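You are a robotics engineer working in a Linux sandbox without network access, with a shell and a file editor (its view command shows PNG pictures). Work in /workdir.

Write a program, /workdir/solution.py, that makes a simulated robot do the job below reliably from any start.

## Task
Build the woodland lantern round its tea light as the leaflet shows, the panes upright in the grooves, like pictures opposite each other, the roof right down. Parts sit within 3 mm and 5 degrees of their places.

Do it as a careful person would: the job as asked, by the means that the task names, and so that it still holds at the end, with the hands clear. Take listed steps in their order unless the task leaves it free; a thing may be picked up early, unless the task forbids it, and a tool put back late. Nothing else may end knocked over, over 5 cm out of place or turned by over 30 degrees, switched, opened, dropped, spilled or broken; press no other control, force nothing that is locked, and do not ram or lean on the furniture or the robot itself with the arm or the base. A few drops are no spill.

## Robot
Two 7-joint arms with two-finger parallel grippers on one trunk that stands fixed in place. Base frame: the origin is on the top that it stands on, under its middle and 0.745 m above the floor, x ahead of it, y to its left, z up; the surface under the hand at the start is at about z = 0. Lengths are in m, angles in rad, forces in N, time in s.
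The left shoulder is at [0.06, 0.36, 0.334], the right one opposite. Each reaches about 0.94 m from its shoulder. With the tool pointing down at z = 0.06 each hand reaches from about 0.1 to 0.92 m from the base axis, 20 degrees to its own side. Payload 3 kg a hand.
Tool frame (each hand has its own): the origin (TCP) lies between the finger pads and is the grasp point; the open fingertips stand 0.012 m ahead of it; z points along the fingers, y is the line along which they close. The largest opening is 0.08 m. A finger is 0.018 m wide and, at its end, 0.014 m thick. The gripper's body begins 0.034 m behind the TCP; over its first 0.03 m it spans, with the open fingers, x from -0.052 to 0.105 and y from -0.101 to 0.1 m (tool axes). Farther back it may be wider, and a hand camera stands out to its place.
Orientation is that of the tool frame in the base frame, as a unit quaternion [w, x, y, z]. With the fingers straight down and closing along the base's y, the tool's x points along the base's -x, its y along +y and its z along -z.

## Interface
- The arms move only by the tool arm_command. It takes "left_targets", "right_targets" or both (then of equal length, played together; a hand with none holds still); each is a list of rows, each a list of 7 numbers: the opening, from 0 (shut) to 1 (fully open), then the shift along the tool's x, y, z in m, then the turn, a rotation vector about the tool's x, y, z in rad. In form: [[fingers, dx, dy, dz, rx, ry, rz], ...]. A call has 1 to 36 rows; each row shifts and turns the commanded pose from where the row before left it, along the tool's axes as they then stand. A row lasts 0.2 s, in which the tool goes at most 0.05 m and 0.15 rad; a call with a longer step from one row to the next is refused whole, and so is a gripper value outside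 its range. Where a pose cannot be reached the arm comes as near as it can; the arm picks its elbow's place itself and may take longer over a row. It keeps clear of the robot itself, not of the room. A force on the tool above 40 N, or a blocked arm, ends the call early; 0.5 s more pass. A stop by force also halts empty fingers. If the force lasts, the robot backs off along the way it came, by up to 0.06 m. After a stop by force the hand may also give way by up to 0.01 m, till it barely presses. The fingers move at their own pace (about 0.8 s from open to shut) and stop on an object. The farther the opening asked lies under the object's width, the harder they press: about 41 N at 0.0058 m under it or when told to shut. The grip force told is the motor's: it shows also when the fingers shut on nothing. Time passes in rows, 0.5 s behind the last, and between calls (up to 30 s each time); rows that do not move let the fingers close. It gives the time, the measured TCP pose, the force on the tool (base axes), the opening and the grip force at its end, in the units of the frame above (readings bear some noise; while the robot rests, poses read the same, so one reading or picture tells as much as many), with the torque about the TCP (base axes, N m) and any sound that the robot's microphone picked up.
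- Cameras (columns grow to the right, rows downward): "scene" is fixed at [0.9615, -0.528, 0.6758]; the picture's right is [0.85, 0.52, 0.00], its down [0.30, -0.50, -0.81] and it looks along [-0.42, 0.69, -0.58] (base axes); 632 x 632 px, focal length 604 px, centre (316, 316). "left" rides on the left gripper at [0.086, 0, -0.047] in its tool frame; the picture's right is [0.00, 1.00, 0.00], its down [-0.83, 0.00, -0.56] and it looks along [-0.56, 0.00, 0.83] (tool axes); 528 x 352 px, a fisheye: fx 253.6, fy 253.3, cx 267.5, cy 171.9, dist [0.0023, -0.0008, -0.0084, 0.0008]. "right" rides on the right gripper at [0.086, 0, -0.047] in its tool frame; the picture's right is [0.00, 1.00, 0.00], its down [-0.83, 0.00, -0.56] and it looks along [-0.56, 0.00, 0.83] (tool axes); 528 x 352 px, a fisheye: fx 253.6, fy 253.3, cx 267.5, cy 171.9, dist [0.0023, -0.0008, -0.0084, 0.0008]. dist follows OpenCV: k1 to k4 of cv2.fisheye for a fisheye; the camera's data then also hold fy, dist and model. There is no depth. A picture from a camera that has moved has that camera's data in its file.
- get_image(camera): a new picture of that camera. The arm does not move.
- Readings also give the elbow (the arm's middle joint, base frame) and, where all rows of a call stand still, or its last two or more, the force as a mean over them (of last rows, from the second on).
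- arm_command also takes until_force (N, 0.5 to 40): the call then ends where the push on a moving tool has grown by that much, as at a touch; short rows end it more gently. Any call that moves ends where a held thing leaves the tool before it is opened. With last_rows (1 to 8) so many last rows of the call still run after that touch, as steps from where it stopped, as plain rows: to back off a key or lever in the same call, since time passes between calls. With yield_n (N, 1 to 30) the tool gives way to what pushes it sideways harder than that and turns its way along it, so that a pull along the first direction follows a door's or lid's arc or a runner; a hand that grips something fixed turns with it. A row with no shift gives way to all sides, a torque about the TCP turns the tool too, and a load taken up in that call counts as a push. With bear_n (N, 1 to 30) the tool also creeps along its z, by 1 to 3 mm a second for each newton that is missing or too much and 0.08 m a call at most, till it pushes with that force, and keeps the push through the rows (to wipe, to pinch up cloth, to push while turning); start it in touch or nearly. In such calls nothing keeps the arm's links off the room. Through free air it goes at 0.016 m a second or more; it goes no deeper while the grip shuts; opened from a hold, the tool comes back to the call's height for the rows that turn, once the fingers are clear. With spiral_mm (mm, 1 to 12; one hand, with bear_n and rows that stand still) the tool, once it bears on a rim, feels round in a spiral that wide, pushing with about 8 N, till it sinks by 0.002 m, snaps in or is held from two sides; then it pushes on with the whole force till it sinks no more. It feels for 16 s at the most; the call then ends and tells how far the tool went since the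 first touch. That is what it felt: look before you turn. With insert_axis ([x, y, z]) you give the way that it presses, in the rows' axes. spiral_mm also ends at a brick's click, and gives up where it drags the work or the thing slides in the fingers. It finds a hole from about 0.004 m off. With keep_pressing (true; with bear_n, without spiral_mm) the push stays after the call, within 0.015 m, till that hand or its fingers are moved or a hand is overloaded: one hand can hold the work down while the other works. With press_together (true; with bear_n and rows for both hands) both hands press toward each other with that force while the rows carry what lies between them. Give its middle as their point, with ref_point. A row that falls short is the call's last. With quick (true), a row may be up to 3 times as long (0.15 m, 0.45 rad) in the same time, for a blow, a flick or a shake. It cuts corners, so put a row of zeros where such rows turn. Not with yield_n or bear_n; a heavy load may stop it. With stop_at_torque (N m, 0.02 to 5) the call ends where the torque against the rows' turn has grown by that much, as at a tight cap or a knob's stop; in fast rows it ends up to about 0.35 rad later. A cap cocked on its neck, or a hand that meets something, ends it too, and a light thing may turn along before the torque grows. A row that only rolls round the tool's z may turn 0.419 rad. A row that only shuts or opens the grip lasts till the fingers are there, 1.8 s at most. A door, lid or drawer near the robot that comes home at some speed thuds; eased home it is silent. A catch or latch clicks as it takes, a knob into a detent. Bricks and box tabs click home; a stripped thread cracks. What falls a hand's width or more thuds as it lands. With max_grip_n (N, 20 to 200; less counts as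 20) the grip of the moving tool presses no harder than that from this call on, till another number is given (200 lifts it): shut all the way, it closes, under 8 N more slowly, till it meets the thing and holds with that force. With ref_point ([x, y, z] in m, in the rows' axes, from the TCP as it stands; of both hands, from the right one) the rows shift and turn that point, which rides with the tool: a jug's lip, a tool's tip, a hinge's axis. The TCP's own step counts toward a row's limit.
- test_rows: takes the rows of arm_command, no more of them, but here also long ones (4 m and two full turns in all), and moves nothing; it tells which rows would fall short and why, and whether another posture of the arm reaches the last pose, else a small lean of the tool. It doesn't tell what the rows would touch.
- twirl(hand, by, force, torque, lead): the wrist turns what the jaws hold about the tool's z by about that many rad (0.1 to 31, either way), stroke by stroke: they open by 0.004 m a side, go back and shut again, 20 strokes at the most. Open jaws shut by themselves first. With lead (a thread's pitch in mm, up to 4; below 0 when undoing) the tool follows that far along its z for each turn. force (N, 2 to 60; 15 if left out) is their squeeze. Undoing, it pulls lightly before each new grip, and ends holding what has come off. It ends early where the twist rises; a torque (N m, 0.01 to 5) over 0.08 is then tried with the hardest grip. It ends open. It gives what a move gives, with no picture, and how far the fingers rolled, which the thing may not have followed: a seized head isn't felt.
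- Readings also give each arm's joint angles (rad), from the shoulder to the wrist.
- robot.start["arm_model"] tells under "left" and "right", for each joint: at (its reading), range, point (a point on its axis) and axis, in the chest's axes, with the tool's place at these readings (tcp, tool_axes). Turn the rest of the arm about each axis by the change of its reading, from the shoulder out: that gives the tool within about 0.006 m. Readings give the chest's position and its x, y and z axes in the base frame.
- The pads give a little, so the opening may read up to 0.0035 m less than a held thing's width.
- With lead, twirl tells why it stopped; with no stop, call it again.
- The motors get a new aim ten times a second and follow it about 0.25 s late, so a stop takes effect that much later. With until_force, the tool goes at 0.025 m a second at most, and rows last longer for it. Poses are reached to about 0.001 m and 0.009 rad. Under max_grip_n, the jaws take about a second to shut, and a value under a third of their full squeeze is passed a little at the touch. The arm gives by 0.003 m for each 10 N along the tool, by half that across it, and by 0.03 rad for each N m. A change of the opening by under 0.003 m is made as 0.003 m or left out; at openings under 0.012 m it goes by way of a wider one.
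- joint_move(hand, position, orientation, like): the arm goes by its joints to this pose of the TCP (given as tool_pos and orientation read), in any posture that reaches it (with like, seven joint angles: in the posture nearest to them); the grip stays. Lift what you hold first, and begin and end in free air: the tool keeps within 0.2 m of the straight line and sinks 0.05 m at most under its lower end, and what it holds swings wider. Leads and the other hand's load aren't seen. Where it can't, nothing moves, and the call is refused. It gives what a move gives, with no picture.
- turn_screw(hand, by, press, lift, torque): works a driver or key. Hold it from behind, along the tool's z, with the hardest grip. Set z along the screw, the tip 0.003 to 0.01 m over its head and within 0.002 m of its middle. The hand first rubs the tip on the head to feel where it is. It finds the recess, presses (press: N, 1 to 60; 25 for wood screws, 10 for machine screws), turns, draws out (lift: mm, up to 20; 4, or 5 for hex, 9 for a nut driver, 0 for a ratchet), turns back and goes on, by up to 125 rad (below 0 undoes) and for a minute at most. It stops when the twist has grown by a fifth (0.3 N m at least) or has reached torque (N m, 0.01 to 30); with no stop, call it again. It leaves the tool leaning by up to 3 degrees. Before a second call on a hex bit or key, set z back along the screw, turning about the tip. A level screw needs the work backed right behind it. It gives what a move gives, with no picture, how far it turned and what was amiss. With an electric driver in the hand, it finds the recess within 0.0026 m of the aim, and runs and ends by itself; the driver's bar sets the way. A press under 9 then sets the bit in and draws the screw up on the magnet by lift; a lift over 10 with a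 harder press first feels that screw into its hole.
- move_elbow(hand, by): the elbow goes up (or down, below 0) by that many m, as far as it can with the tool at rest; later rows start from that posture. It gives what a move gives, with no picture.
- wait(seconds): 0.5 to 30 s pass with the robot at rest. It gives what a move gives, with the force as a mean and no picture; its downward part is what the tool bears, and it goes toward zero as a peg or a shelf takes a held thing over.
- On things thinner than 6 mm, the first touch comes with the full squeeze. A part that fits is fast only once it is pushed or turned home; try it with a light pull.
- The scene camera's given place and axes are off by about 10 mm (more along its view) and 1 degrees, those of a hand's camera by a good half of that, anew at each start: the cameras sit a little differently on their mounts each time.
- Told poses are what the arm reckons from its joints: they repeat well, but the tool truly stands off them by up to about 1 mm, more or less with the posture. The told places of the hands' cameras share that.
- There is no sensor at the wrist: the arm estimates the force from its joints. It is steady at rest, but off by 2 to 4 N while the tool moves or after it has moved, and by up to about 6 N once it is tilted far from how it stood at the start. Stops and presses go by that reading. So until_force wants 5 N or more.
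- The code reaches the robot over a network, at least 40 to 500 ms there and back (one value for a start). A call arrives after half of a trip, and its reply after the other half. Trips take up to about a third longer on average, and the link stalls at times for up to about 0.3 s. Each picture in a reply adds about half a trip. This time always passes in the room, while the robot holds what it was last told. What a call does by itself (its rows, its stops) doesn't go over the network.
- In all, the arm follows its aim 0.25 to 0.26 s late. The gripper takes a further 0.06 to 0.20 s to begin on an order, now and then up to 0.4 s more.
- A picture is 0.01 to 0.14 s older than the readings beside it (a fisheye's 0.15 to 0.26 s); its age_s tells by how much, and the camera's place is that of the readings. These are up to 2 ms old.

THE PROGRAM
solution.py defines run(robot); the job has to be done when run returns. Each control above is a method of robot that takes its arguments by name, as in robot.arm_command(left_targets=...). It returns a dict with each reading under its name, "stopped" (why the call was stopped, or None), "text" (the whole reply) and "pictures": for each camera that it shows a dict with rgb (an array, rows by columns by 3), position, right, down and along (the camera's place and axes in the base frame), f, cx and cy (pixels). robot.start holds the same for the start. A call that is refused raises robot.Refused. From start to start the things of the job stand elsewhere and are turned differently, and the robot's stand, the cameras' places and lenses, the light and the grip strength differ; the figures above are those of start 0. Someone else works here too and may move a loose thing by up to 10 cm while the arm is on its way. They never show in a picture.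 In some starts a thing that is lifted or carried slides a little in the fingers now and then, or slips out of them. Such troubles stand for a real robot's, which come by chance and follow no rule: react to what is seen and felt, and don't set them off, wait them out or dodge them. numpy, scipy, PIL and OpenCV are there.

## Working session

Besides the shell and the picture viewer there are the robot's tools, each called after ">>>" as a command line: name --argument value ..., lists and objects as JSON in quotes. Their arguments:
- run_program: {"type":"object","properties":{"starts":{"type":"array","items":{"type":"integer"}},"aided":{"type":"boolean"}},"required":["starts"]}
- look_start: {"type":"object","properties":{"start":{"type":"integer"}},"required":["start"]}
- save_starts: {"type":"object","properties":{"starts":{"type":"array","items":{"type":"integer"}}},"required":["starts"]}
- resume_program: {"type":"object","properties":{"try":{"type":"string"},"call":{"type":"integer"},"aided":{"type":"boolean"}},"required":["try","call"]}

Start 0 reads:
clock: 0.0
left_tool_pos: [0.489, 0.2542, 0.2613]
left_orientation: [0.0, 0.001, 1.0, 0.0]
left_ft_force: [0.0, 0.0, 0.0]
left_ft_torque: [0.0, 0.0, 0.0]
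left_opening: 0.08
left_grasp_force: 0.1
left_joint angles: [0.012, -0.227, 0.229, 2.515, 0.068, 0.848, 0.188]
left_elbow: [0.067, 0.3411, 0.66]
right_tool_pos: [0.5373, -0.1861, 0.3446]
right_orientation: [0.0, 0.0, 1.0, 0.0]
right_ft_force: [0.0, 0.0, 0.0]
right_ft_torque: [0.0, 0.0, 0.0]
right_opening: 0.08
right_grasp_force: 0.1
right_joint angles: [0.248, -0.127, 0.098, 2.182, 0.014, 1.086, 0.339]
right_elbow: [0.098, -0.342, 0.6579]
chest position: [0.0, 0.0001, 0.334]
chest axes: [[1.0, 0.0, 0.0], [0.0, 1.0, 0.0], [0.0, 0.0, 1.0]]
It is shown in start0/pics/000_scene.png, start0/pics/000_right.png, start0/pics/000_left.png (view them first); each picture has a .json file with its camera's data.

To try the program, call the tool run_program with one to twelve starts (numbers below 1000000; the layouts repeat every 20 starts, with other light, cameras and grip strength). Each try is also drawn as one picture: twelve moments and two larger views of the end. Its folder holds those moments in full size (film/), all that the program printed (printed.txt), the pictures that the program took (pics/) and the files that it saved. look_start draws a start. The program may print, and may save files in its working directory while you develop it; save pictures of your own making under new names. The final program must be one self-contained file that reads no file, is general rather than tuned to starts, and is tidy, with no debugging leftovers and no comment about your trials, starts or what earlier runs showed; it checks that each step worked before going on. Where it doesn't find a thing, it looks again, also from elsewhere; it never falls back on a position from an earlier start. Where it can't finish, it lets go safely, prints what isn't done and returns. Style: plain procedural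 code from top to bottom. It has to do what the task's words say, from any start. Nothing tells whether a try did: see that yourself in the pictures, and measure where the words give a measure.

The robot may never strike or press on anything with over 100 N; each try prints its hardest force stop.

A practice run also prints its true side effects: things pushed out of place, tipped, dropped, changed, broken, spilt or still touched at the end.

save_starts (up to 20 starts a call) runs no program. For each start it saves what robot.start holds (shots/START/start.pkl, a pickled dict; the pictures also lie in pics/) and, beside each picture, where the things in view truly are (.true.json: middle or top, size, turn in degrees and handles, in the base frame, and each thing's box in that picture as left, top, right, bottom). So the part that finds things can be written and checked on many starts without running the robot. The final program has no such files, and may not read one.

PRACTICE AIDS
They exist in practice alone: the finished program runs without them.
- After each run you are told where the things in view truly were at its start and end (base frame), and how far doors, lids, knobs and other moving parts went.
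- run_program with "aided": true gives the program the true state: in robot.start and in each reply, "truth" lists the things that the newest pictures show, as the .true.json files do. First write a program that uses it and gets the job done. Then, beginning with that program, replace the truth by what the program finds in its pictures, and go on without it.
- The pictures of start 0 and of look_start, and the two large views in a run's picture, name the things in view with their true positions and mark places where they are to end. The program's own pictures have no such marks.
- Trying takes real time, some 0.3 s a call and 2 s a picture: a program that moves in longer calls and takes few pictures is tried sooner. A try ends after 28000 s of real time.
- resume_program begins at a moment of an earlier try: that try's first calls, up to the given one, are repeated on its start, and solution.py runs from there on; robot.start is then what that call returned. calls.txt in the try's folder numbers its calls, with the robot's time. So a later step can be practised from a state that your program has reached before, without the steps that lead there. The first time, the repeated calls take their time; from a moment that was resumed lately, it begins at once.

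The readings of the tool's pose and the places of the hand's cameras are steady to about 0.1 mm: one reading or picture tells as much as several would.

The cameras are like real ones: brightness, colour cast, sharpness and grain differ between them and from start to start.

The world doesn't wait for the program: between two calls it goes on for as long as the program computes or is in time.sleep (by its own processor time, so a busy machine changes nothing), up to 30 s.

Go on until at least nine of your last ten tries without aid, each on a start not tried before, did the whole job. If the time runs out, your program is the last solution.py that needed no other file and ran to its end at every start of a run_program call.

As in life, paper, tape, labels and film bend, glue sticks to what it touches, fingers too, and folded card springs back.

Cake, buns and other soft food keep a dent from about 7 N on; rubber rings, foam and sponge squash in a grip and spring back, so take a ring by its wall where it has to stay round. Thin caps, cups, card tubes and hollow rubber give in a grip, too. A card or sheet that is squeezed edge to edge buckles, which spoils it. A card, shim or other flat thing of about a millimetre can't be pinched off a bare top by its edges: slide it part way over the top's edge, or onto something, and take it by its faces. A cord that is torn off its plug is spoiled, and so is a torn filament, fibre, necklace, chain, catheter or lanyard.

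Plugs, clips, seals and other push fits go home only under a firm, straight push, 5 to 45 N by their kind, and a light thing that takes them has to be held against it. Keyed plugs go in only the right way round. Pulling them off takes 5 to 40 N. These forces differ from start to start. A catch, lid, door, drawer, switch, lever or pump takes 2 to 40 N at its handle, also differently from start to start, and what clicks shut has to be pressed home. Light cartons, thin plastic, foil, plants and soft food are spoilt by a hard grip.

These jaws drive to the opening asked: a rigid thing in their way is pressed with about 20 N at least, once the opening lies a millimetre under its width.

```bash
cd /workdir; ls -laR . | head -50; cat start0/pics/*.json; nproc; free -g; python3 -c "import cv2, scipy, numpy; print(cv2.__version__, scipy.__version__, numpy.__version__)"; pip list 2>/dev/null
```

```text
.:
total 16
drwxr-xr-x  4 agent agent 4096 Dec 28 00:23 .
drwxr-xr-x 22 root  root  4096 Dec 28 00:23 ..
drwxr-xr-x  2 agent agent 4096 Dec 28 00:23 pics
drwxr-xr-x  3 agent agent 4096 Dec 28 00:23 start0

./pics:
total 8
drwxr-xr-x 2 agent agent 4096 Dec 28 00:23 .
drwxr-xr-x 4 agent agent 4096 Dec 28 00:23 ..

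./start0:
total 12
drwxr-xr-x 3 agent agent 4096 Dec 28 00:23 .
drwxr-xr-x 4 agent agent 4096 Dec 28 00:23 ..
drwxr-xr-x 2 agent agent 4096 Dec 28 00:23 pics

./start0/pics:
total 1136
drwxr-xr-x 2 agent agent   4096 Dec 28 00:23 .
drwxr-xr-x 3 agent agent   4096 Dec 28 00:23 ..
-rw-r--r-- 1 agent agent    271 Jan  1  1970 000_left.json
-rw-r--r-- 1 agent agent 264153 Jan  1  1970 000_left.png
-rw-r--r-- 1 agent agent    269 Jan  1  1970 000_right.json
-rw-r--r-- 1 agent agent 272553 Jan  1  1970 000_right.png
-rw-r--r-- 1 agent agent    195 Jan  1  1970 000_scene.json
-rw-r--r-- 1 agent agent 601626 Jan  1  1970 000_scene.png
{"position": [0.403, 0.2551, 0.3084], "right": [0.0021, 1.0, -0.0009], "down": [0.8273, -0.0013, 0.5618], "along": [0.5618, -0.0019, -0.8273], "f": 253.6, "cx": 267.5, "cy": 171.9, "fy": 253.3, "dist": [0.0023, -0.0008, -0.0084, 0.0008], "model": "fisheye", "age_s": 0.2}{"position": [0.4525, -0.1857, 0.3926], "right": [0.0008, 1.0, -0.0013], "down": [0.828, 0.0, 0.5608], "along": [0.5608, -0.0014, -0.828], "f": 253.6, "cx": 267.5, "cy": 171.9, "fy": 253.3, "dist": [0.0023, -0.0008, -0.0084, 0.0008], "model": "fisheye", "age_s": 0.244}{"position": [0.9615, -0.528, 0.6758], "right": [0.8527, 0.5224, 0.0], "down": [0.3044, -0.4968, -0.8127], "along": [-0.4246, 0.693, -0.5826], "f": 603.7, "cx": 316.0, "cy": 316.0, "age_s": 0.09}2
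               total        used        free      shared  buff/cache   available
Mem:               3           0           3           0           0           3
Swap:              0           0           0
4.12.0 1.16.1 2.3.5
```

View /workdir/start0/pics/000_scene.png

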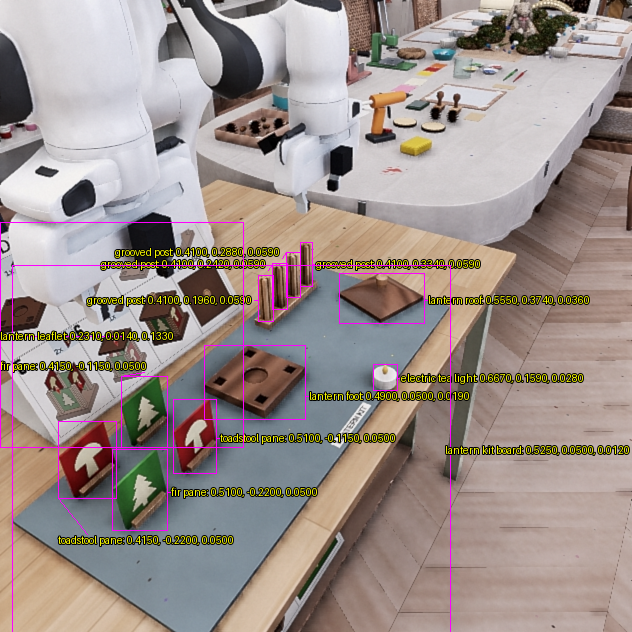

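View /workdir/start0/pics/000_right.png

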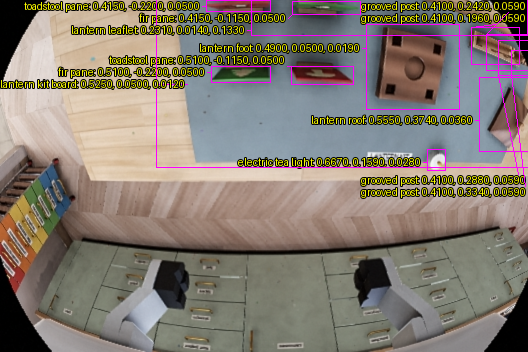

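View /workdir/start0/pics/000_left.png

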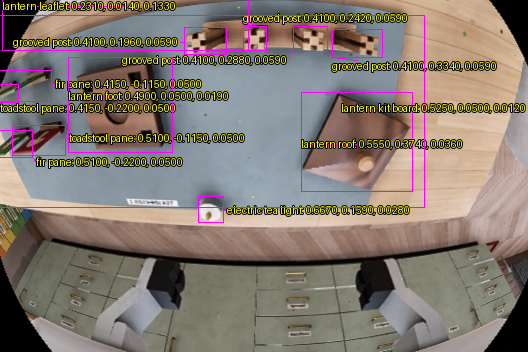

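>>> save_starts --starts '[0,1,2,3,4,5,6,7,8,9,10,11,12,13,14,15,16,17,18,19]'

```text
shots/0: start.pkl, pics/000_scene.true.json, pics/000_right.true.json, pics/000_left.true.json
shots/1: start.pkl, pics/000_scene.true.json, pics/000_right.true.json, pics/000_left.true.json
shots/2: start.pkl, pics/000_scene.true.json, pics/000_right.true.json, pics/000_left.true.json
shots/3: start.pkl, pics/000_scene.true.json, pics/000_right.true.json, pics/000_left.true.json
shots/4: start.pkl, pics/000_scene.true.json, pics/000_right.true.json, pics/000_left.true.json
shots/5: start.pkl, pics/000_scene.true.json, pics/000_right.true.json, pics/000_left.true.json
shots/6: start.pkl, pics/000_scene.true.json, pics/000_right.true.json, pics/000_left.true.json
shots/7: start.pkl, pics/000_scene.true.json, pics/000_right.true.json, pics/000_left.true.json
shots/8: start.pkl, pics/000_scene.true.json, pics/000_right.true.json, pics/000_left.true.json
shots/9: start.pkl, pics/000_scene.true.json, pics/000_right.true.json, pics/000_left.true.json
shots/10: start.pkl, pics/000_scene.true.json, pics/000_right.true.json, pics/000_left.true.json
shots/11: start.pkl, pics/000_scene.true.json, pics/000_right.true.json, pics/000_left.true.json
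shots/12: start.pkl, pics/000_scene.true.json, pics/000_right.true.json, pics/000_left.true.json
shots/13: start.pkl, pics/000_scene.true.json, pics/000_right.true.json, pics/000_left.true.json
shots/14: start.pkl, pics/000_scene.true.json, pics/000_right.true.json, pics/000_left.true.json
shots/15: start.pkl, pics/000_scene.true.json, pics/000_right.true.json, pics/000_left.true.json
shots/16: start.pkl, pics/000_scene.true.json, pics/000_right.true.json, pics/000_left.true.json
shots/17: start.pkl, pics/000_scene.true.json, pics/000_right.true.json, pics/000_left.true.json
shots/18: start.pkl, pics/000_scene.true.json, pics/000_right.true.json, pics/000_left.true.json
shots/19: start.pkl, pics/000_scene.true.json, pics/000_right.true.json, pics/000_left.true.json
```

>>> look_start --start 1

```text
clock: 0.0
left_tool_pos: [0.4798, 0.2189, 0.2956]
left_orientation: [-0.001, 0.002, 1.0, 0.0]
left_ft_force: [0.0, 0.0, 0.0]
left_ft_torque: [0.0, 0.0, 0.0]
left_opening: 0.0802
left_grasp_force: 0.1
left_joint angles: [-0.044, -0.288, 0.358, 2.464, 0.122, 0.953, 0.227]
left_elbow: [0.0461, 0.3301, 0.6588]
right_tool_pos: [0.5354, -0.1936, 0.3596]
right_orientation: [0.0, 0.0, 1.0, 0.0]
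right_ft_force: [0.0, 0.0, 0.0]
right_ft_torque: [0.0, 0.0, 0.0]
right_opening: 0.0802
right_grasp_force: 0.0
right_joint angles: [0.25, -0.152, 0.084, 2.171, 0.014, 1.122, 0.325]
right_elbow: [0.091, -0.3449, 0.6591]
chest position: [-0.0001, -0.0001, 0.3339]
chest axes: [[1.0, 0.0, 0.0], [0.0, 1.0, 0.0], [0.0, 0.0, 1.0]]
pictures: runs/002_start1/pics/000_scene.png, runs/002_start1/pics/000_right.png, runs/002_start1/pics/000_left.png
```

```bash
cd /workdir; ls -R shots/0 runs; cat shots/0/pics/000_scene.true.json; echo; python3 -c "
import pickle
d=pickle.load(open('shots/0/start.pkl','rb'))
for k,v in d.items():
    if k=='pictures':
        for c,p in v.items(): print(c,{a:(b.shape if a=='rgb' else b) for a,b in p.items()})
    else: print(k,repr(v))
"
```

```text
runs:
002_start1

runs/002_start1:
pics

runs/002_start1/pics:
000_left.json
000_left.png
000_right.json
000_right.png
000_scene.json
000_scene.png

shots/0:
pics
start.pkl

shots/0/pics:
000_left.json
000_left.png
000_left.true.json
000_right.json
000_right.png
000_right.true.json
000_scene.json
000_scene.png
000_scene.true.json
{"time_s": 0.0, "things": [{"name": "electric tea light", "centre": [0.667, 0.159, 0.028], "size": [0.037, 0.037, 0.037], "yaw": 166.0, "tilt": 0, "foot_top_z": [0.009, 0.046], "box": [373, 364, 397, 390]}, {"name": "grooved post", "centre": [0.41, 0.196, 0.059], "size": [0.016, 0.016, 0.1], "yaw": 90.0, "tilt": 0, "foot_top_z": [0.009, 0.109], "box": [258, 275, 273, 321]}, {"name": "grooved post", "centre": [0.41, 0.242, 0.059], "size": [0.016, 0.016, 0.1], "yaw": 90.0, "tilt": 0, "foot_top_z": [0.009, 0.109], "box": [272, 263, 287, 309]}, {"name": "grooved post", "centre": [0.41, 0.288, 0.059], "size": [0.016, 0.016, 0.1], "yaw": 90.0, "tilt": 0, "foot_top_z": [0.009, 0.109],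 "box": [286, 252, 300, 297]}, {"name": "grooved post", "centre": [0.41, 0.334, 0.059], "size": [0.016, 0.016, 0.1], "yaw": 90.0, "tilt": 0, "foot_top_z": [0.009, 0.109], "box": [300, 242, 312, 286]}, {"name": "fir pane", "centre": [0.415, -0.115, 0.05], "size": [0.072, 0.003, 0.082], "yaw": 90.0, "tilt": 0, "foot_top_z": [0.009, 0.091], "box": [121, 376, 167, 447]}, {"name": "toadstool pane", "centre": [0.415, -0.22, 0.05], "size": [0.072, 0.003, 0.082], "yaw": 90.0, "tilt": 0, "foot_top_z": [0.009, 0.091], "box": [58, 421, 116, 498]}, {"name": "toadstool pane", "centre": [0.51, -0.115, 0.05], "size": [0.072, 0.003, 0.082], "yaw": 90.0, "tilt": 0, "foot_top_z": [0.009, 0.091], "box": [173, 399, 216, 473]}, {"name": "fir pane", "centre": [0.51, -0.22, 0.05], "size": [0.072, 0.003, 0.082], "yaw": 90.0, "tilt": 0, "foot_top_z": [0.009, 0.091], "box": [112, 449, 167, 530]}, {"name": "lantern roof", "centre": [0.555, 0.374, 0.036], "size": [0.116, 0.116, 0.054], "yaw": 161.0, "tilt": 0, "foot_top_z": [0.009, 0.063], "box": [339, 273, 424, 323]}, {"name": "lantern foot", "centre": [0.49, 0.05, 0.019], "size": [0.116, 0.116, 0.02], "yaw": 90.0, "tilt": 0, "foot_top_z": [0.009, 0.029], "box": [204, 345, 305, 419]}, {"name": "lantern kit board", "centre": [0.525, 0.05, 0.012], "size": [0.74, 0.31, 0.023], "yaw": 90.0, "tilt": 0, "foot_top_z": [0.0, 0.023], "box": [12, 265, 450, 632]}, {"name": "lantern leaflet", "centre": [0.231, 0.014, 0.133], "size": [0.42, 0.193, 0.265], "yaw": 87.0, "tilt": 0, "foot_top_z": [0.0, 0.265], "box": [0, 222, 243, 447]}]}
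stopped None
text 'clock: 0.0\nleft_tool_pos: [0.489, 0.2542, 0.2613]\nleft_orientation: [0.0, 0.001, 1.0, 0.0]\nleft_ft_force: [0.0, 0.0, 0.0]\nleft_ft_torque: [0.0, 0.0, 0.0]\nleft_opening: 0.08\nleft_grasp_force: 0.1\nleft_joint angles: [0.012, -0.227, 0.229, 2.515, 0.068, 0.848, 0.188]\nleft_elbow: [0.067, 0.3411, 0.66]\nright_tool_pos: [0.5373, -0.1861, 0.3446]\nright_orientation: [0.0, 0.0, 1.0, 0.0]\nright_ft_force: [0.0, 0.0, 0.0]\nright_ft_torque: [0.0, 0.0, 0.0]\nright_opening: 0.08\nright_grasp_force: 0.1\nright_joint angles: [0.248, -0.127, 0.098, 2.182, 0.014, 1.086, 0.339]\nright_elbow: [0.098, -0.342, 0.6579]\nchest position: [0.0, 0.0001, 0.334]\nchest axes: [[1.0, 0.0, 0.0], [0.0, 1.0, 0.0], [0.0, 0.0, 1.0]]'
clock 0.0
left_tool_pos [0.489, 0.2542, 0.2613]
left_orientation [0.0, 0.001, 1.0, 0.0]
left_ft_force [0.0, 0.0, 0.0]
left_ft_torque [0.0, 0.0, 0.0]
left_opening 0.08
left_grasp_force 0.1
left_joint angles [0.012, -0.227, 0.229, 2.515, 0.068, 0.848, 0.188]
left_elbow [0.067, 0.3411, 0.66]
right_tool_pos [0.5373, -0.1861, 0.3446]
right_orientation [0.0, 0.0, 1.0, 0.0]
right_ft_force [0.0, 0.0, 0.0]
right_ft_torque [0.0, 0.0, 0.0]
right_opening 0.08
right_grasp_force 0.1
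right_joint angles [0.248, -0.127, 0.098, 2.182, 0.014, 1.086, 0.339]
right_elbow [0.098, -0.342, 0.6579]
chest position [0.0, 0.0001, 0.334]
chest axes [[1.0, 0.0, 0.0], [0.0, 1.0, 0.0], [0.0, 0.0, 1.0]]
scene {'position': array([ 0.9615, -0.528 ,  0.6758]), 'right': array([0.8527, 0.5224, 0.    ]), 'down': array([ 0.3044, -0.4968, -0.8127]), 'along': array([-0.4246,  0.693 , -0.5826]), 'f': 603.7, 'cx': 316.0, 'cy': 316.0, 'age_s': 0.09, 'rgb': (632, 632, 3)}
right {'position': array([ 0.4525, -0.1857,  0.3926]), 'right': array([ 8.0e-04,  1.0e+00, -1.3e-03]), 'down': array([0.828 , 0.    , 0.5608]), 'along': array([ 0.5608, -0.0014, -0.828 ]), 'f': 253.6, 'cx': 267.5, 'cy': 171.9, 'fy': 253.3, 'dist': array([ 0.0023, -0.0008, -0.0084,  0.0008]), 'model': 'fisheye', 'age_s': 0.244, 'rgb': (352, 528, 3)}
left {'position': array([0.403 , 0.2551, 0.3084]), 'right': array([ 2.1e-03,  1.0e+00, -9.0e-04]), 'down': array([ 0.8273, -0.0013,  0.5618]), 'along': array([ 0.5618, -0.0019, -0.8273]), 'f': 253.6, 'cx': 267.5, 'cy': 171.9, 'fy': 253.3, 'dist': array([ 0.0023, -0.0008, -0.0084,  0.0008]), 'model': 'fisheye', 'age_s': 0.2, 'rgb': (352, 528, 3)}
arm_model {'left': {'at': [0.01134, -0.22724, 0.22951, 2.51502, 0.06824, 0.84858, 0.18902], 'range': [[-2.86234, 2.86234], [-1.72788, 1.72788], [-2.86234, 2.86234], [0.10472, 3.03687], [-2.86234, 2.86234], [-0.57596, 3.12414], [-3.64774, 2.07694]], 'point': [[0.06, 0.36, 0.0], [0.06, 0.36, 0.0], [-0.0112, 0.3608, 0.3079], [0.0669, 0.3412, 0.326], [0.4023, 0.2709, 0.1341], [0.4023, 0.2709, 0.1341], [0.4888, 0.2543, 0.0272]], 'axis': [[0.0, 0.0, -1.0], [0.0113, 0.9999, 0.0], [0.2252, -0.0026, -0.9743], [0.2326, 0.9712, 0.0512], [-0.7373, 0.1418, 0.6606], [0.1889, 0.982, 0.0001], [-0.0006, 0.0, 1.0]], 'slides': [False, False, False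, False, False, False, False], 'tcp': [0.4889, 0.2543, -0.0728], 'tool_axes': [[-1.0, 0.001, -0.0006], [0.001, 1.0, 0.0], [0.0006, 0.0, -1.0]]}, 'right': {'at': [0.24836, -0.12689, 0.09809, 2.18253, 0.01396, 1.08577, 0.33894], 'range': [[-2.86234, 2.86234], [-1.72788, 1.72788], [-2.86234, 2.86234], [0.10472, 3.03687], [-2.86234, 2.86234], [-0.57596, 3.12414], [-3.64774, 2.07694]], 'point': [[0.06, -0.36, 0.0], [0.06, -0.36, 0.0], [0.0212, -0.3698, 0.3135], [0.0982, -0.342, 0.3239], [0.4544, -0.2151, 0.2177], [0.4544, -0.2151, 0.2177], [0.5374, -0.1859, 0.1106]], 'axis': [[0.0, 0.0, 1.0], [-0.2457, 0.9693, 0.0], [-0.1227, -0.0311, 0.992], [-0.3387, 0.9408, -0.0124], [0.8341, 0.2942, -0.4666], [-0.3326, 0.9431, 0.0], [-0.0004, -0.0002, -1.0]], 'slides': [False, False, False, False, False, False, False], 'tcp': [0.5373, -0.1859, 0.0106], 'tool_axes': [[-1.0, -0.0002, 0.0004], [-0.0002, 1.0, -0.0002], [-0.0004, -0.0002, -1.0]]}}
```

View /workdir/runs/002_start1/pics/000_scene.png

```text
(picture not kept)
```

```bash
cd /workdir; python3 -c "
import json,pickle
import numpy as np
for s in range(20):
    th={}
    for c in ['scene','left','right']:
        for t in json.load(open(f'shots/{s}/pics/000_{c}.true.json'))['things']:
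            th[(t['name'],tuple(t['centre']))]=t
    d=pickle.load(open(f'shots/{s}/start.pkl','rb'))
    print('== start',s,'cam',d['pictures']['scene']['position'],d['pictures']['scene']['f'],d['pictures']['scene']['rgb'].shape,d['pictures']['left']['rgb'].shape,d['pictures']['left']['f'],'L',d['left_tool_pos'],'R',d['right_tool_pos'],d['chest position'])
    for k in sorted(th): 
        t=th[k];print('   ',t['name'],t['centre'],t['size'],t['yaw'],t['tilt'],[x for x in t if x not in ('name','centre','size','yaw','tilt','foot_top_z','box')])
"
python3 -c "
from PIL import Image
for g in range(2):
    W=Image.new('RGB',(4*500,3*500))
    for i in range(10):
        s=g*10+i
        W.paste(Image.open(f'/workdir/shots/{s}/pics/000_scene.png').resize((500,500)),((i%4)*500,(i//4)*500))
    W.save(f'/workdir/pics/m{g}.png')
"
```

```text
== start 0 cam [ 0.9615 -0.528   0.6758] 603.7 (632, 632, 3) (352, 528, 3) 253.6 L [0.489, 0.2542, 0.2613] R [0.5373, -0.1861, 0.3446] [0.0, 0.0001, 0.334]
    electric tea light [0.667, 0.159, 0.028] [0.037, 0.037, 0.037] 166.0 0 []
    fir pane [0.415, -0.115, 0.05] [0.072, 0.003, 0.082] 90.0 0 []
    fir pane [0.51, -0.22, 0.05] [0.072, 0.003, 0.082] 90.0 0 []
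    grooved post [0.41, 0.196, 0.059] [0.016, 0.016, 0.1] 90.0 0 []
    grooved post [0.41, 0.242, 0.059] [0.016, 0.016, 0.1] 90.0 0 []
    grooved post [0.41, 0.288, 0.059] [0.016, 0.016, 0.1] 90.0 0 []
    grooved post [0.41, 0.334, 0.059] [0.016, 0.016, 0.1] 90.0 0 []
    lantern foot [0.49, 0.05, 0.019] [0.116, 0.116, 0.02] 90.0 0 []
    lantern kit board [0.525, 0.05, 0.012] [0.74, 0.31, 0.023] 90.0 0 []
    lantern leaflet [0.231, 0.014, 0.133] [0.42, 0.193, 0.265] 87.0 0 []
    lantern roof [0.555, 0.374, 0.036] [0.116, 0.116, 0.054] 161.0 0 []
    toadstool pane [0.415, -0.22, 0.05] [0.072, 0.003, 0.082] 90.0 0 []
    toadstool pane [0.51, -0.115, 0.05] [0.072, 0.003, 0.082] 90.0 0 []
== start 1 cam [1.0431 0.5612 0.7347] 715.0 (632, 632, 3) (352, 528, 3) 253.6 L [0.4798, 0.2189, 0.2956] R [0.5354, -0.1936, 0.3596] [-0.0001, -0.0001, 0.3339]
    electric tea light [0.61, 0.152, 0.028] [0.037, 0.037, 0.037] -55.0 0 []
    fir pane [0.415, -0.115, 0.05] [0.072, 0.003, 0.082] 90.0 0 []
    fir pane [0.51, -0.22, 0.05] [0.072, 0.003, 0.082] 90.0 0 []
    grooved post [0.41, 0.196, 0.059] [0.016, 0.016, 0.1] 90.0 0 []
    grooved post [0.41, 0.242, 0.059] [0.016, 0.016, 0.1] 90.0 0 []
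    grooved post [0.41, 0.288, 0.059] [0.016, 0.016, 0.1] 90.0 0 []
    grooved post [0.41, 0.334, 0.059] [0.016, 0.016, 0.1] 90.0 0 []
    lantern foot [0.49, 0.05, 0.019] [0.116, 0.116, 0.02] 90.0 0 []
    lantern kit board [0.525, 0.05, 0.012] [0.74, 0.31, 0.023] 90.0 0 []
    lantern leaflet [0.238, 0.039, 0.133] [0.42, 0.193, 0.265] 85.0 0 []
    lantern roof [0.569, 0.382, 0.036] [0.116, 0.116, 0.054] 71.0 0 []
    toadstool pane [0.415, -0.22, 0.05] [0.072, 0.003, 0.082] 90.0 0 []
    toadstool pane [0.51, -0.115, 0.05] [0.072, 0.003, 0.082] 90.0 0 []
== start 2 cam [0.9906 0.7117 0.6459] 732.2 (632, 632, 3) (352, 528, 3) 253.6 L [0.5977, 0.3274, 0.3543] R [0.5784, -0.183, 0.3519] [-0.0001, -0.0, 0.3341]
    electric tea light [0.696, 0.191, 0.028] [0.037, 0.037, 0.037] -111.0 0 []
    fir pane [0.465, -0.115, 0.05] [0.072, 0.003, 0.082] 90.0 0 []
    fir pane [0.56, -0.22, 0.05] [0.072, 0.003, 0.082] 90.0 0 []
    grooved post [0.46, 0.196, 0.059] [0.016, 0.016, 0.1] 90.0 0 []
    grooved post [0.46, 0.242, 0.059] [0.016, 0.016, 0.1] 90.0 0 []
    grooved post [0.46, 0.288, 0.059] [0.016, 0.016, 0.1] 90.0 0 []
    grooved post [0.46, 0.334, 0.059] [0.016, 0.016, 0.1] 90.0 0 []
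    lantern foot [0.54, 0.05, 0.019] [0.116, 0.116, 0.02] 90.0 0 []
    lantern kit board [0.575, 0.05, 0.012] [0.74, 0.31, 0.023] 90.0 0 []
    lantern roof [0.631, 0.346, 0.036] [0.116, 0.116, 0.054] 98.0 0 []
    toadstool pane [0.465, -0.22, 0.05] [0.072, 0.003, 0.082] 90.0 0 []
    toadstool pane [0.56, -0.115, 0.05] [0.072, 0.003, 0.082] 90.0 0 []
== start 3 cam [0.771  0.5678 0.8222] 675.9 (632, 632, 3) (352, 528, 3) 253.6 L [0.4273, 0.3188, 0.3521] R [0.6539, -0.1657, 0.3542] [-0.0001, 0.0001, 0.334]
    electric tea light [0.578, 0.217, 0.028] [0.037, 0.037, 0.037] 100.0 0 []
    fir pane [0.365, -0.115, 0.05] [0.072, 0.003, 0.082] 90.0 0 []
    fir pane [0.46, -0.22, 0.05] [0.072, 0.003, 0.082] 90.0 0 []
    grooved post [0.36, 0.196, 0.059] [0.016, 0.016, 0.1] 90.0 0 []
    grooved post [0.36, 0.242, 0.059] [0.016, 0.016, 0.1] 90.0 0 []
    grooved post [0.36, 0.288, 0.059] [0.016, 0.016, 0.1] 90.0 0 []
    grooved post [0.36, 0.334, 0.059] [0.016, 0.016, 0.1] 90.0 0 []
    lantern foot [0.44, 0.05, 0.019] [0.116, 0.116, 0.02] 90.0 0 []
    lantern kit board [0.475, 0.05, 0.012] [0.74, 0.31, 0.023] 90.0 0 []
    lantern roof [0.45, 0.328, 0.036] [0.116, 0.116, 0.054] -77.0 0 []
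    toadstool pane [0.365, -0.22, 0.05] [0.072, 0.003, 0.082] 90.0 0 []
    toadstool pane [0.46, -0.115, 0.05] [0.072, 0.003, 0.082] 90.0 0 []
== start 4 cam [1.1782 0.5861 0.6178] 782.9 (632, 632, 3) (352, 528, 3) 253.6 L [0.4615, 0.2688, 0.3559] R [0.654, -0.2384, 0.3234] [-0.0001, 0.0002, 0.334]
    electric tea light [0.665, 0.186, 0.028] [0.037, 0.037, 0.037] -130.0 0 []
    fir pane [0.415, -0.165, 0.05] [0.072, 0.003, 0.082] 90.0 0 []
    fir pane [0.51, -0.27, 0.05] [0.072, 0.003, 0.082] 90.0 0 []
    grooved post [0.41, 0.146, 0.059] [0.016, 0.016, 0.1] 90.0 0 []
    grooved post [0.41, 0.192, 0.059] [0.016, 0.016, 0.1] 90.0 0 []
    grooved post [0.41, 0.238, 0.059] [0.016, 0.016, 0.1] 90.0 0 []
    grooved post [0.41, 0.284, 0.059] [0.016, 0.016, 0.1] 90.0 0 []
    lantern foot [0.49, 0.0, 0.019] [0.116, 0.116, 0.02] 90.0 0 []
    lantern kit board [0.525, 0.0, 0.012] [0.74, 0.31, 0.023] 90.0 0 []
    lantern leaflet [0.241, 0.041, 0.133] [0.42, 0.193, 0.265] 89.0 0 []
    lantern roof [0.557, 0.344, 0.036] [0.116, 0.116, 0.054] -151.0 0 []
    toadstool pane [0.415, -0.27, 0.05] [0.072, 0.003, 0.082] 90.0 0 []
    toadstool pane [0.51, -0.165, 0.05] [0.072, 0.003, 0.082] 90.0 0 []
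== start 5 cam [1.2903 0.7057 0.9002] 868.2 (632, 632, 3) (352, 528, 3) 253.6 L [0.5969, 0.216, 0.3159] R [0.6038, -0.314, 0.2592] [0.0001, 0.0002, 0.3341]
    electric tea light [0.695, 0.136, 0.028] [0.037, 0.037, 0.037] -99.0 0 []
    fir pane [0.465, -0.215, 0.05] [0.072, 0.003, 0.082] 90.0 0 []
    fir pane [0.56, -0.32, 0.05] [0.072, 0.003, 0.082] 90.0 0 []
    grooved post [0.46, 0.096, 0.059] [0.016, 0.016, 0.1] 90.0 0 []
    grooved post [0.46, 0.142, 0.059] [0.016, 0.016, 0.1] 90.0 0 []
    grooved post [0.46, 0.188, 0.059] [0.016, 0.016, 0.1] 90.0 0 []
    grooved post [0.46, 0.234, 0.059] [0.016, 0.016, 0.1] 90.0 0 []
    lantern foot [0.54, -0.05, 0.019] [0.116, 0.116, 0.02] 90.0 0 []
    lantern kit board [0.575, -0.05, 0.012] [0.74, 0.31, 0.023] 90.0 0 []
    lantern leaflet [0.297, -0.173, 0.133] [0.42, 0.193, 0.265] 91.0 0 []
    lantern roof [0.576, 0.208, 0.036] [0.116, 0.116, 0.054] -91.0 0 []
    toadstool pane [0.465, -0.32, 0.05] [0.072, 0.003, 0.082] 90.0 0 []
    toadstool pane [0.56, -0.215, 0.05] [0.072, 0.003, 0.082] 90.0 0 []
== start 6 cam [ 0.9341 -0.8623  0.7817] 868.2 (632, 632, 3) (352, 528, 3) 253.6 L [0.5479, 0.3889, 0.2699] R [0.556, -0.064, 0.3401] [-0.0001, 0.0, 0.3341]
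    electric tea light [0.68, 0.186, 0.028] [0.037, 0.037, 0.037] 48.0 0 []
    fir pane [0.465, -0.065, 0.05] [0.072, 0.003, 0.082] 90.0 0 []
    fir pane [0.56, -0.17, 0.05] [0.072, 0.003, 0.082] 90.0 0 []
    grooved post [0.46, 0.246, 0.059] [0.016, 0.016, 0.1] 90.0 0 []
    grooved post [0.46, 0.292, 0.059] [0.016, 0.016, 0.1] 90.0 0 []
    grooved post [0.46, 0.338, 0.059] [0.016, 0.016, 0.1] 90.0 0 []
    grooved post [0.46, 0.384, 0.059] [0.016, 0.016, 0.1] 90.0 0 []
    lantern foot [0.54, 0.1, 0.019] [0.116, 0.116, 0.02] 90.0 0 []
    lantern kit board [0.575, 0.1, 0.012] [0.74, 0.31, 0.023] 90.0 0 []
    lantern leaflet [0.279, 0.064, 0.133] [0.42, 0.193, 0.265] 92.0 0 []
    lantern roof [0.573, 0.351, 0.036] [0.116, 0.116, 0.054] -30.0 0 []
    toadstool pane [0.465, -0.17, 0.05] [0.072, 0.003, 0.082] 90.0 0 []
    toadstool pane [0.56, -0.065, 0.05] [0.072, 0.003, 0.082] 90.0 0 []
== start 7 cam [0.9221 0.6361 0.6753] 650.9 (632, 632, 3) (352, 528, 3) 253.6 L [0.5107, 0.2598, 0.3422] R [0.567, -0.1013, 0.2641] [-0.0001, 0.0, 0.3339]
    electric tea light [0.651, 0.213, 0.028] [0.037, 0.037, 0.037] -156.0 0 []
    fir pane [0.415, -0.115, 0.05] [0.072, 0.003, 0.082] 90.0 0 []
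    fir pane [0.51, -0.22, 0.05] [0.072, 0.003, 0.082] 90.0 0 []
    grooved post [0.41, 0.196, 0.059] [0.016, 0.016, 0.1] 90.0 0 []
    grooved post [0.41, 0.242, 0.059] [0.016, 0.016, 0.1] 90.0 0 []
    grooved post [0.41, 0.288, 0.059] [0.016, 0.016, 0.1] 90.0 0 []
    grooved post [0.41, 0.334, 0.059] [0.016, 0.016, 0.1] 90.0 0 []
    lantern foot [0.49, 0.05, 0.019] [0.116, 0.116, 0.02] 90.0 0 []
    lantern kit board [0.525, 0.05, 0.012] [0.74, 0.31, 0.023] 90.0 0 []
    lantern leaflet [0.244, 0.038, 0.133] [0.42, 0.193, 0.265] 93.0 0 []
    lantern roof [0.513, 0.277, 0.036] [0.116, 0.116, 0.054] 16.0 0 []
    toadstool pane [0.415, -0.22, 0.05] [0.072, 0.003, 0.082] 90.0 0 []
    toadstool pane [0.51, -0.115, 0.05] [0.072, 0.003, 0.082] 90.0 0 []
== start 8 cam [ 0.9217 -0.5972  0.7026] 577.9 (632, 632, 3) (352, 528, 3) 253.6 L [0.5986, 0.3317, 0.2606] R [0.557, -0.2005, 0.2525] [0.0, -0.0, 0.3341]
    electric tea light [0.714, 0.175, 0.028] [0.037, 0.037, 0.037] -58.0 0 []
    fir pane [0.465, -0.165, 0.05] [0.072, 0.003, 0.082] 90.0 0 []
    fir pane [0.56, -0.27, 0.05] [0.072, 0.003, 0.082] 90.0 0 []
    grooved post [0.46, 0.146, 0.059] [0.016, 0.016, 0.1] 90.0 0 []
    grooved post [0.46, 0.192, 0.059] [0.016, 0.016, 0.1] 90.0 0 []
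    grooved post [0.46, 0.238, 0.059] [0.016, 0.016, 0.1] 90.0 0 []
    grooved post [0.46, 0.284, 0.059] [0.016, 0.016, 0.1] 90.0 0 []
    lantern foot [0.54, 0.0, 0.019] [0.116, 0.116, 0.02] 90.0 0 []
    lantern kit board [0.575, 0.0, 0.012] [0.74, 0.31, 0.023] 90.0 0 []
    lantern leaflet [0.284, -0.025, 0.133] [0.42, 0.193, 0.265] 86.0 0 []
    lantern roof [0.602, 0.308, 0.036] [0.116, 0.116, 0.054] -142.0 0 []
    toadstool pane [0.465, -0.27, 0.05] [0.072, 0.003, 0.082] 90.0 0 []
    toadstool pane [0.56, -0.165, 0.05] [0.072, 0.003, 0.082] 90.0 0 []
== start 9 cam [1.1874 0.887  0.8592] 868.2 (632, 632, 3) (352, 528, 3) 253.6 L [0.5284, 0.184, 0.2642] R [0.4931, -0.2089, 0.3489] [0.0, 0.0001, 0.3341]
    electric tea light [0.717, 0.107, 0.028] [0.037, 0.037, 0.037] 168.0 0 []
    fir pane [0.465, -0.165, 0.05] [0.072, 0.003, 0.082] 90.0 0 []
    fir pane [0.56, -0.27, 0.05] [0.072, 0.003, 0.082] 90.0 0 []
    grooved post [0.46, 0.146, 0.059] [0.016, 0.016, 0.1] 90.0 0 []
    grooved post [0.46, 0.192, 0.059] [0.016, 0.016, 0.1] 90.0 0 []
    grooved post [0.46, 0.238, 0.059] [0.016, 0.016, 0.1] 90.0 0 []
    grooved post [0.46, 0.284, 0.059] [0.016, 0.016, 0.1] 90.0 0 []
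    lantern foot [0.54, 0.0, 0.019] [0.116, 0.116, 0.02] 90.0 0 []
    lantern kit board [0.575, 0.0, 0.012] [0.74, 0.31, 0.023] 90.0 0 []
    lantern leaflet [0.292, -0.1, 0.133] [0.42, 0.193, 0.265] 90.0 0 []
    lantern roof [0.606, 0.261, 0.036] [0.116, 0.116, 0.054] -59.0 0 []
    toadstool pane [0.465, -0.27, 0.05] [0.072, 0.003, 0.082] 90.0 0 []
    toadstool pane [0.56, -0.165, 0.05] [0.072, 0.003, 0.082] 90.0 0 []
== start 10 cam [ 1.2129 -1.3245  1.0093] 868.2 (632, 632, 3) (352, 528, 3) 253.6 L [0.5463, 0.1236, 0.2867] R [0.5146, -0.3829, 0.2915] [-0.0001, -0.0001, 0.3341]
    electric tea light [0.667, 0.011, 0.028] [0.037, 0.037, 0.037] -173.0 0 []
    fir pane [0.415, -0.265, 0.05] [0.072, 0.003, 0.082] 90.0 0 []
    fir pane [0.51, -0.37, 0.05] [0.072, 0.003, 0.082] 90.0 0 []
    grooved post [0.41, 0.046, 0.059] [0.016, 0.016, 0.1] 90.0 0 []
    grooved post [0.41, 0.092, 0.059] [0.016, 0.016, 0.1] 90.0 0 []
    grooved post [0.41, 0.138, 0.059] [0.016, 0.016, 0.1] 90.0 0 []
    grooved post [0.41, 0.184, 0.059] [0.016, 0.016, 0.1] 90.0 0 []
    lantern foot [0.49, -0.1, 0.019] [0.116, 0.116, 0.02] 90.0 0 []
    lantern kit board [0.525, -0.1, 0.012] [0.74, 0.31, 0.023] 90.0 0 []
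    lantern leaflet [0.25, -0.132, 0.133] [0.42, 0.193, 0.265] 90.0 0 []
    lantern roof [0.572, 0.139, 0.036] [0.116, 0.116, 0.054] 1.0 0 []
    toadstool pane [0.415, -0.37, 0.05] [0.072, 0.003, 0.082] 90.0 0 []
    toadstool pane [0.51, -0.265, 0.05] [0.072, 0.003, 0.082] 90.0 0 []
== start 11 cam [0.9886 0.3624 0.8391] 689.5 (632, 632, 3) (352, 528, 3) 253.6 L [0.5507, 0.2986, 0.288] R [0.5857, -0.2562, 0.3027] [0.0001, 0.0001, 0.3339]
    electric tea light [0.62, 0.121, 0.028] [0.037, 0.037, 0.037] 134.0 0 []
    fir pane [0.465, -0.165, 0.05] [0.072, 0.003, 0.082] 90.0 0 []
    fir pane [0.56, -0.27, 0.05] [0.072, 0.003, 0.082] 90.0 0 []
    grooved post [0.46, 0.146, 0.059] [0.016, 0.016, 0.1] 90.0 0 []
    grooved post [0.46, 0.192, 0.059] [0.016, 0.016, 0.1] 90.0 0 []
    grooved post [0.46, 0.238, 0.059] [0.016, 0.016, 0.1] 90.0 0 []
    grooved post [0.46, 0.284, 0.059] [0.016, 0.016, 0.1] 90.0 0 []
    lantern foot [0.54, 0.0, 0.019] [0.116, 0.116, 0.02] 90.0 0 []
    lantern kit board [0.575, 0.0, 0.012] [0.74, 0.31, 0.023] 90.0 0 []
    lantern leaflet [0.28, -0.007, 0.133] [0.42, 0.193, 0.265] 86.0 0 []
    lantern roof [0.596, 0.268, 0.036] [0.116, 0.116, 0.054] 131.0 0 []
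    toadstool pane [0.465, -0.27, 0.05] [0.072, 0.003, 0.082] 90.0 0 []
    toadstool pane [0.56, -0.165, 0.05] [0.072, 0.003, 0.082] 90.0 0 []
== start 12 cam [0.8964 0.4725 0.8649] 655.4 (632, 632, 3) (352, 528, 3) 253.6 L [0.5269, 0.2386, 0.334] R [0.6088, -0.2982, 0.3454] [0.0001, 0.0001, 0.3342]
    electric tea light [0.689, 0.149, 0.028] [0.037, 0.037, 0.037] 36.0 0 []
    fir pane [0.465, -0.165, 0.05] [0.072, 0.003, 0.082] 90.0 0 []
    fir pane [0.56, -0.27, 0.05] [0.072, 0.003, 0.082] 90.0 0 []
    grooved post [0.46, 0.146, 0.059] [0.016, 0.016, 0.1] 90.0 0 []
    grooved post [0.46, 0.192, 0.059] [0.016, 0.016, 0.1] 90.0 0 []
    grooved post [0.46, 0.238, 0.059] [0.016, 0.016, 0.1] 90.0 0 []
    grooved post [0.46, 0.284, 0.059] [0.016, 0.016, 0.1] 90.0 0 []
    lantern foot [0.54, 0.0, 0.019] [0.116, 0.116, 0.02] 90.0 0 []
    lantern kit board [0.575, 0.0, 0.012] [0.74, 0.31, 0.023] 90.0 0 []
    lantern leaflet [0.293, -0.017, 0.133] [0.42, 0.193, 0.265] 90.0 0 []
    lantern roof [0.595, 0.272, 0.036] [0.116, 0.116, 0.054] 124.0 0 []
    toadstool pane [0.465, -0.27, 0.05] [0.072, 0.003, 0.082] 90.0 0 []
    toadstool pane [0.56, -0.165, 0.05] [0.072, 0.003, 0.082] 90.0 0 []
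== start 13 cam [ 0.8028 -0.5628  0.852 ] 677.7 (632, 632, 3) (352, 528, 3) 253.6 L [0.5476, 0.1395, 0.2792] R [0.4711, -0.3374, 0.2501] [-0.0001, 0.0, 0.334]
    electric tea light [0.688, -0.01, 0.028] [0.037, 0.037, 0.037] -147.0 0 []
    fir pane [0.465, -0.265, 0.05] [0.072, 0.003, 0.082] 90.0 0 []
    fir pane [0.56, -0.37, 0.05] [0.072, 0.003, 0.082] 90.0 0 []
    grooved post [0.46, 0.046, 0.059] [0.016, 0.016, 0.1] 90.0 0 []
    grooved post [0.46, 0.092, 0.059] [0.016, 0.016, 0.1] 90.0 0 []
    grooved post [0.46, 0.138, 0.059] [0.016, 0.016, 0.1] 90.0 0 []
    grooved post [0.46, 0.184, 0.059] [0.016, 0.016, 0.1] 90.0 0 []
    lantern foot [0.54, -0.1, 0.019] [0.116, 0.116, 0.02] 90.0 0 []
    lantern kit board [0.575, -0.1, 0.012] [0.74, 0.31, 0.023] 90.0 0 []
    lantern leaflet [0.279, -0.112, 0.133] [0.42, 0.193, 0.265] 85.0 0 []
    lantern roof [0.619, 0.176, 0.036] [0.116, 0.116, 0.054] -164.0 0 []
    toadstool pane [0.465, -0.37, 0.05] [0.072, 0.003, 0.082] 90.0 0 []
    toadstool pane [0.56, -0.265, 0.05] [0.072, 0.003, 0.082] 90.0 0 []
== start 14 cam [0.9754 0.5447 0.846 ] 780.2 (632, 632, 3) (352, 528, 3) 253.6 L [0.5357, 0.2024, 0.3429] R [0.5338, -0.2065, 0.2602] [-0.0001, -0.0001, 0.3338]
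    electric tea light [0.717, 0.216, 0.028] [0.037, 0.037, 0.037] -24.0 0 []
    fir pane [0.465, -0.165, 0.05] [0.072, 0.003, 0.082] 90.0 0 []
    fir pane [0.56, -0.27, 0.05] [0.072, 0.003, 0.082] 90.0 0 []
    grooved post [0.46, 0.146, 0.059] [0.016, 0.016, 0.1] 90.0 0 []
    grooved post [0.46, 0.192, 0.059] [0.016, 0.016, 0.1] 90.0 0 []
    grooved post [0.46, 0.238, 0.059] [0.016, 0.016, 0.1] 90.0 0 []
    grooved post [0.46, 0.284, 0.059] [0.016, 0.016, 0.1] 90.0 0 []
    lantern foot [0.54, 0.0, 0.019] [0.116, 0.116, 0.02] 90.0 0 []
    lantern kit board [0.575, 0.0, 0.012] [0.74, 0.31, 0.023] 90.0 0 []
    lantern leaflet [0.291, -0.014, 0.133] [0.42, 0.193, 0.265] 90.0 0 []
    lantern roof [0.572, 0.329, 0.036] [0.116, 0.116, 0.054] 147.0 0 []
    toadstool pane [0.465, -0.27, 0.05] [0.072, 0.003, 0.082] 90.0 0 []
    toadstool pane [0.56, -0.165, 0.05] [0.072, 0.003, 0.082] 90.0 0 []
== start 15 cam [0.9219 0.5294 0.8123] 692.7 (632, 632, 3) (352, 528, 3) 253.6 L [0.5058, 0.1918, 0.3336] R [0.5436, -0.2704, 0.3334] [0.0002, 0.0, 0.334]
    electric tea light [0.619, 0.124, 0.028] [0.037, 0.037, 0.037] 159.0 0 []
    fir pane [0.465, -0.165, 0.05] [0.072, 0.003, 0.082] 90.0 0 []
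    fir pane [0.56, -0.27, 0.05] [0.072, 0.003, 0.082] 90.0 0 []
    grooved post [0.46, 0.146, 0.059] [0.016, 0.016, 0.1] 90.0 0 []
    grooved post [0.46, 0.192, 0.059] [0.016, 0.016, 0.1] 90.0 0 []
    grooved post [0.46, 0.238, 0.059] [0.016, 0.016, 0.1] 90.0 0 []
    grooved post [0.46, 0.284, 0.059] [0.016, 0.016, 0.1] 90.0 0 []
    lantern foot [0.54, 0.0, 0.019] [0.116, 0.116, 0.02] 90.0 0 []
    lantern kit board [0.575, 0.0, 0.012] [0.74, 0.31, 0.023] 90.0 0 []
    lantern leaflet [0.306, -0.106, 0.133] [0.42, 0.193, 0.265] 91.0 0 []
    lantern roof [0.553, 0.309, 0.036] [0.116, 0.116, 0.054] 75.0 0 []
    toadstool pane [0.465, -0.27, 0.05] [0.072, 0.003, 0.082] 90.0 0 []
    toadstool pane [0.56, -0.165, 0.05] [0.072, 0.003, 0.082] 90.0 0 []
== start 16 cam [1.2752 0.7889 0.8635] 868.2 (632, 632, 3) (352, 528, 3) 253.6 L [0.6016, 0.2289, 0.3558] R [0.6194, -0.2614, 0.3101] [-0.0001, 0.0001, 0.3339]
    electric tea light [0.696, 0.148, 0.028] [0.037, 0.037, 0.037] 54.0 0 []
    fir pane [0.465, -0.165, 0.05] [0.072, 0.003, 0.082] 90.0 0 []
    fir pane [0.56, -0.27, 0.05] [0.072, 0.003, 0.082] 90.0 0 []
    grooved post [0.46, 0.146, 0.059] [0.016, 0.016, 0.1] 90.0 0 []
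    grooved post [0.46, 0.192, 0.059] [0.016, 0.016, 0.1] 90.0 0 []
    grooved post [0.46, 0.238, 0.059] [0.016, 0.016, 0.1] 90.0 0 []
    grooved post [0.46, 0.284, 0.059] [0.016, 0.016, 0.1] 90.0 0 []
    lantern foot [0.54, 0.0, 0.019] [0.116, 0.116, 0.02] 90.0 0 []
    lantern kit board [0.575, 0.0, 0.012] [0.74, 0.31, 0.023] 90.0 0 []
    lantern leaflet [0.289, 0.05, 0.133] [0.42, 0.193, 0.265] 93.0 0 []
    lantern roof [0.62, 0.272, 0.036] [0.116, 0.116, 0.054] -59.0 0 []
    toadstool pane [0.465, -0.27, 0.05] [0.072, 0.003, 0.082] 90.0 0 []
    toadstool pane [0.56, -0.165, 0.05] [0.072, 0.003, 0.082] 90.0 0 []
== start 17 cam [0.7982 0.2204 0.9832] 682.9 (632, 632, 3) (352, 528, 3) 253.6 L [0.5404, 0.3989, 0.2514] R [0.5285, -0.1295, 0.2887] [-0.0001, -0.0001, 0.334]
    electric tea light [0.611, 0.171, 0.028] [0.037, 0.037, 0.037] -55.0 0 []
    fir pane [0.365, -0.065, 0.05] [0.072, 0.003, 0.082] 90.0 0 []
    fir pane [0.46, -0.17, 0.05] [0.072, 0.003, 0.082] 90.0 0 []
    grooved post [0.36, 0.246, 0.059] [0.016, 0.016, 0.1] 90.0 0 []
    grooved post [0.36, 0.292, 0.059] [0.016, 0.016, 0.1] 90.0 0 []
    grooved post [0.36, 0.338, 0.059] [0.016, 0.016, 0.1] 90.0 0 []
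    grooved post [0.36, 0.384, 0.059] [0.016, 0.016, 0.1] 90.0 0 []
    lantern foot [0.44, 0.1, 0.019] [0.116, 0.116, 0.02] 90.0 0 []
    lantern kit board [0.475, 0.1, 0.012] [0.74, 0.31, 0.023] 90.0 0 []
    lantern leaflet [0.192, 0.033, 0.133] [0.42, 0.193, 0.265] 89.0 0 []
    lantern roof [0.493, 0.3, 0.036] [0.116, 0.116, 0.054] -81.0 0 []
    toadstool pane [0.365, -0.17, 0.05] [0.072, 0.003, 0.082] 90.0 0 []
    toadstool pane [0.46, -0.065, 0.05] [0.072, 0.003, 0.082] 90.0 0 []
== start 18 cam [0.7297 0.0352 1.0269] 757.6 (632, 632, 3) (352, 528, 3) 253.6 L [0.6395, 0.2791, 0.3351] R [0.623, -0.2321, 0.3076] [-0.0001, -0.0002, 0.3339]
    electric tea light [0.565, 0.091, 0.028] [0.037, 0.037, 0.037] 168.0 0 []
    fir pane [0.365, -0.165, 0.05] [0.072, 0.003, 0.082] 90.0 0 []
    fir pane [0.46, -0.27, 0.05] [0.072, 0.003, 0.082] 90.0 0 []
    grooved post [0.36, 0.146, 0.059] [0.016, 0.016, 0.1] 90.0 0 []
    grooved post [0.36, 0.192, 0.059] [0.016, 0.016, 0.1] 90.0 0 []
    grooved post [0.36, 0.238, 0.059] [0.016, 0.016, 0.1] 90.0 0 []
    grooved post [0.36, 0.284, 0.059] [0.016, 0.016, 0.1] 90.0 0 []
    lantern foot [0.44, 0.0, 0.019] [0.116, 0.116, 0.02] 90.0 0 []
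    lantern kit board [0.475, 0.0, 0.012] [0.74, 0.31, 0.023] 90.0 0 []
    lantern roof [0.544, 0.325, 0.036] [0.116, 0.116, 0.054] 55.0 0 []
    toadstool pane [0.365, -0.27, 0.05] [0.072, 0.003, 0.082] 90.0 0 []
    toadstool pane [0.46, -0.165, 0.05] [0.072, 0.003, 0.082] 90.0 0 []
== start 19 cam [1.0993 0.6123 0.627 ] 760.3 (632, 632, 3) (352, 528, 3) 253.6 L [0.5211, 0.2042, 0.2546] R [0.6399, -0.2515, 0.326] [0.0001, -0.0001, 0.334]
    electric tea light [0.661, 0.185, 0.028] [0.037, 0.037, 0.037] 146.0 0 []
    fir pane [0.465, -0.165, 0.05] [0.072, 0.003, 0.082] 90.0 0 []
    fir pane [0.56, -0.27, 0.05] [0.072, 0.003, 0.082] 90.0 0 []
    grooved post [0.46, 0.146, 0.059] [0.016, 0.016, 0.1] 90.0 0 []
    grooved post [0.46, 0.192, 0.059] [0.016, 0.016, 0.1] 90.0 0 []
    grooved post [0.46, 0.238, 0.059] [0.016, 0.016, 0.1] 90.0 0 []
    grooved post [0.46, 0.284, 0.059] [0.016, 0.016, 0.1] 90.0 0 []
    lantern foot [0.54, 0.0, 0.019] [0.116, 0.116, 0.02] 90.0 0 []
    lantern kit board [0.575, 0.0, 0.012] [0.74, 0.31, 0.023] 90.0 0 []
    lantern leaflet [0.298, -0.02, 0.133] [0.42, 0.193, 0.265] 89.0 0 []
    lantern roof [0.569, 0.325, 0.036] [0.116, 0.116, 0.054] -89.0 0 []
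    toadstool pane [0.465, -0.27, 0.05] [0.072, 0.003, 0.082] 90.0 0 []
    toadstool pane [0.56, -0.165, 0.05] [0.072, 0.003, 0.082] 90.0 0 []
```

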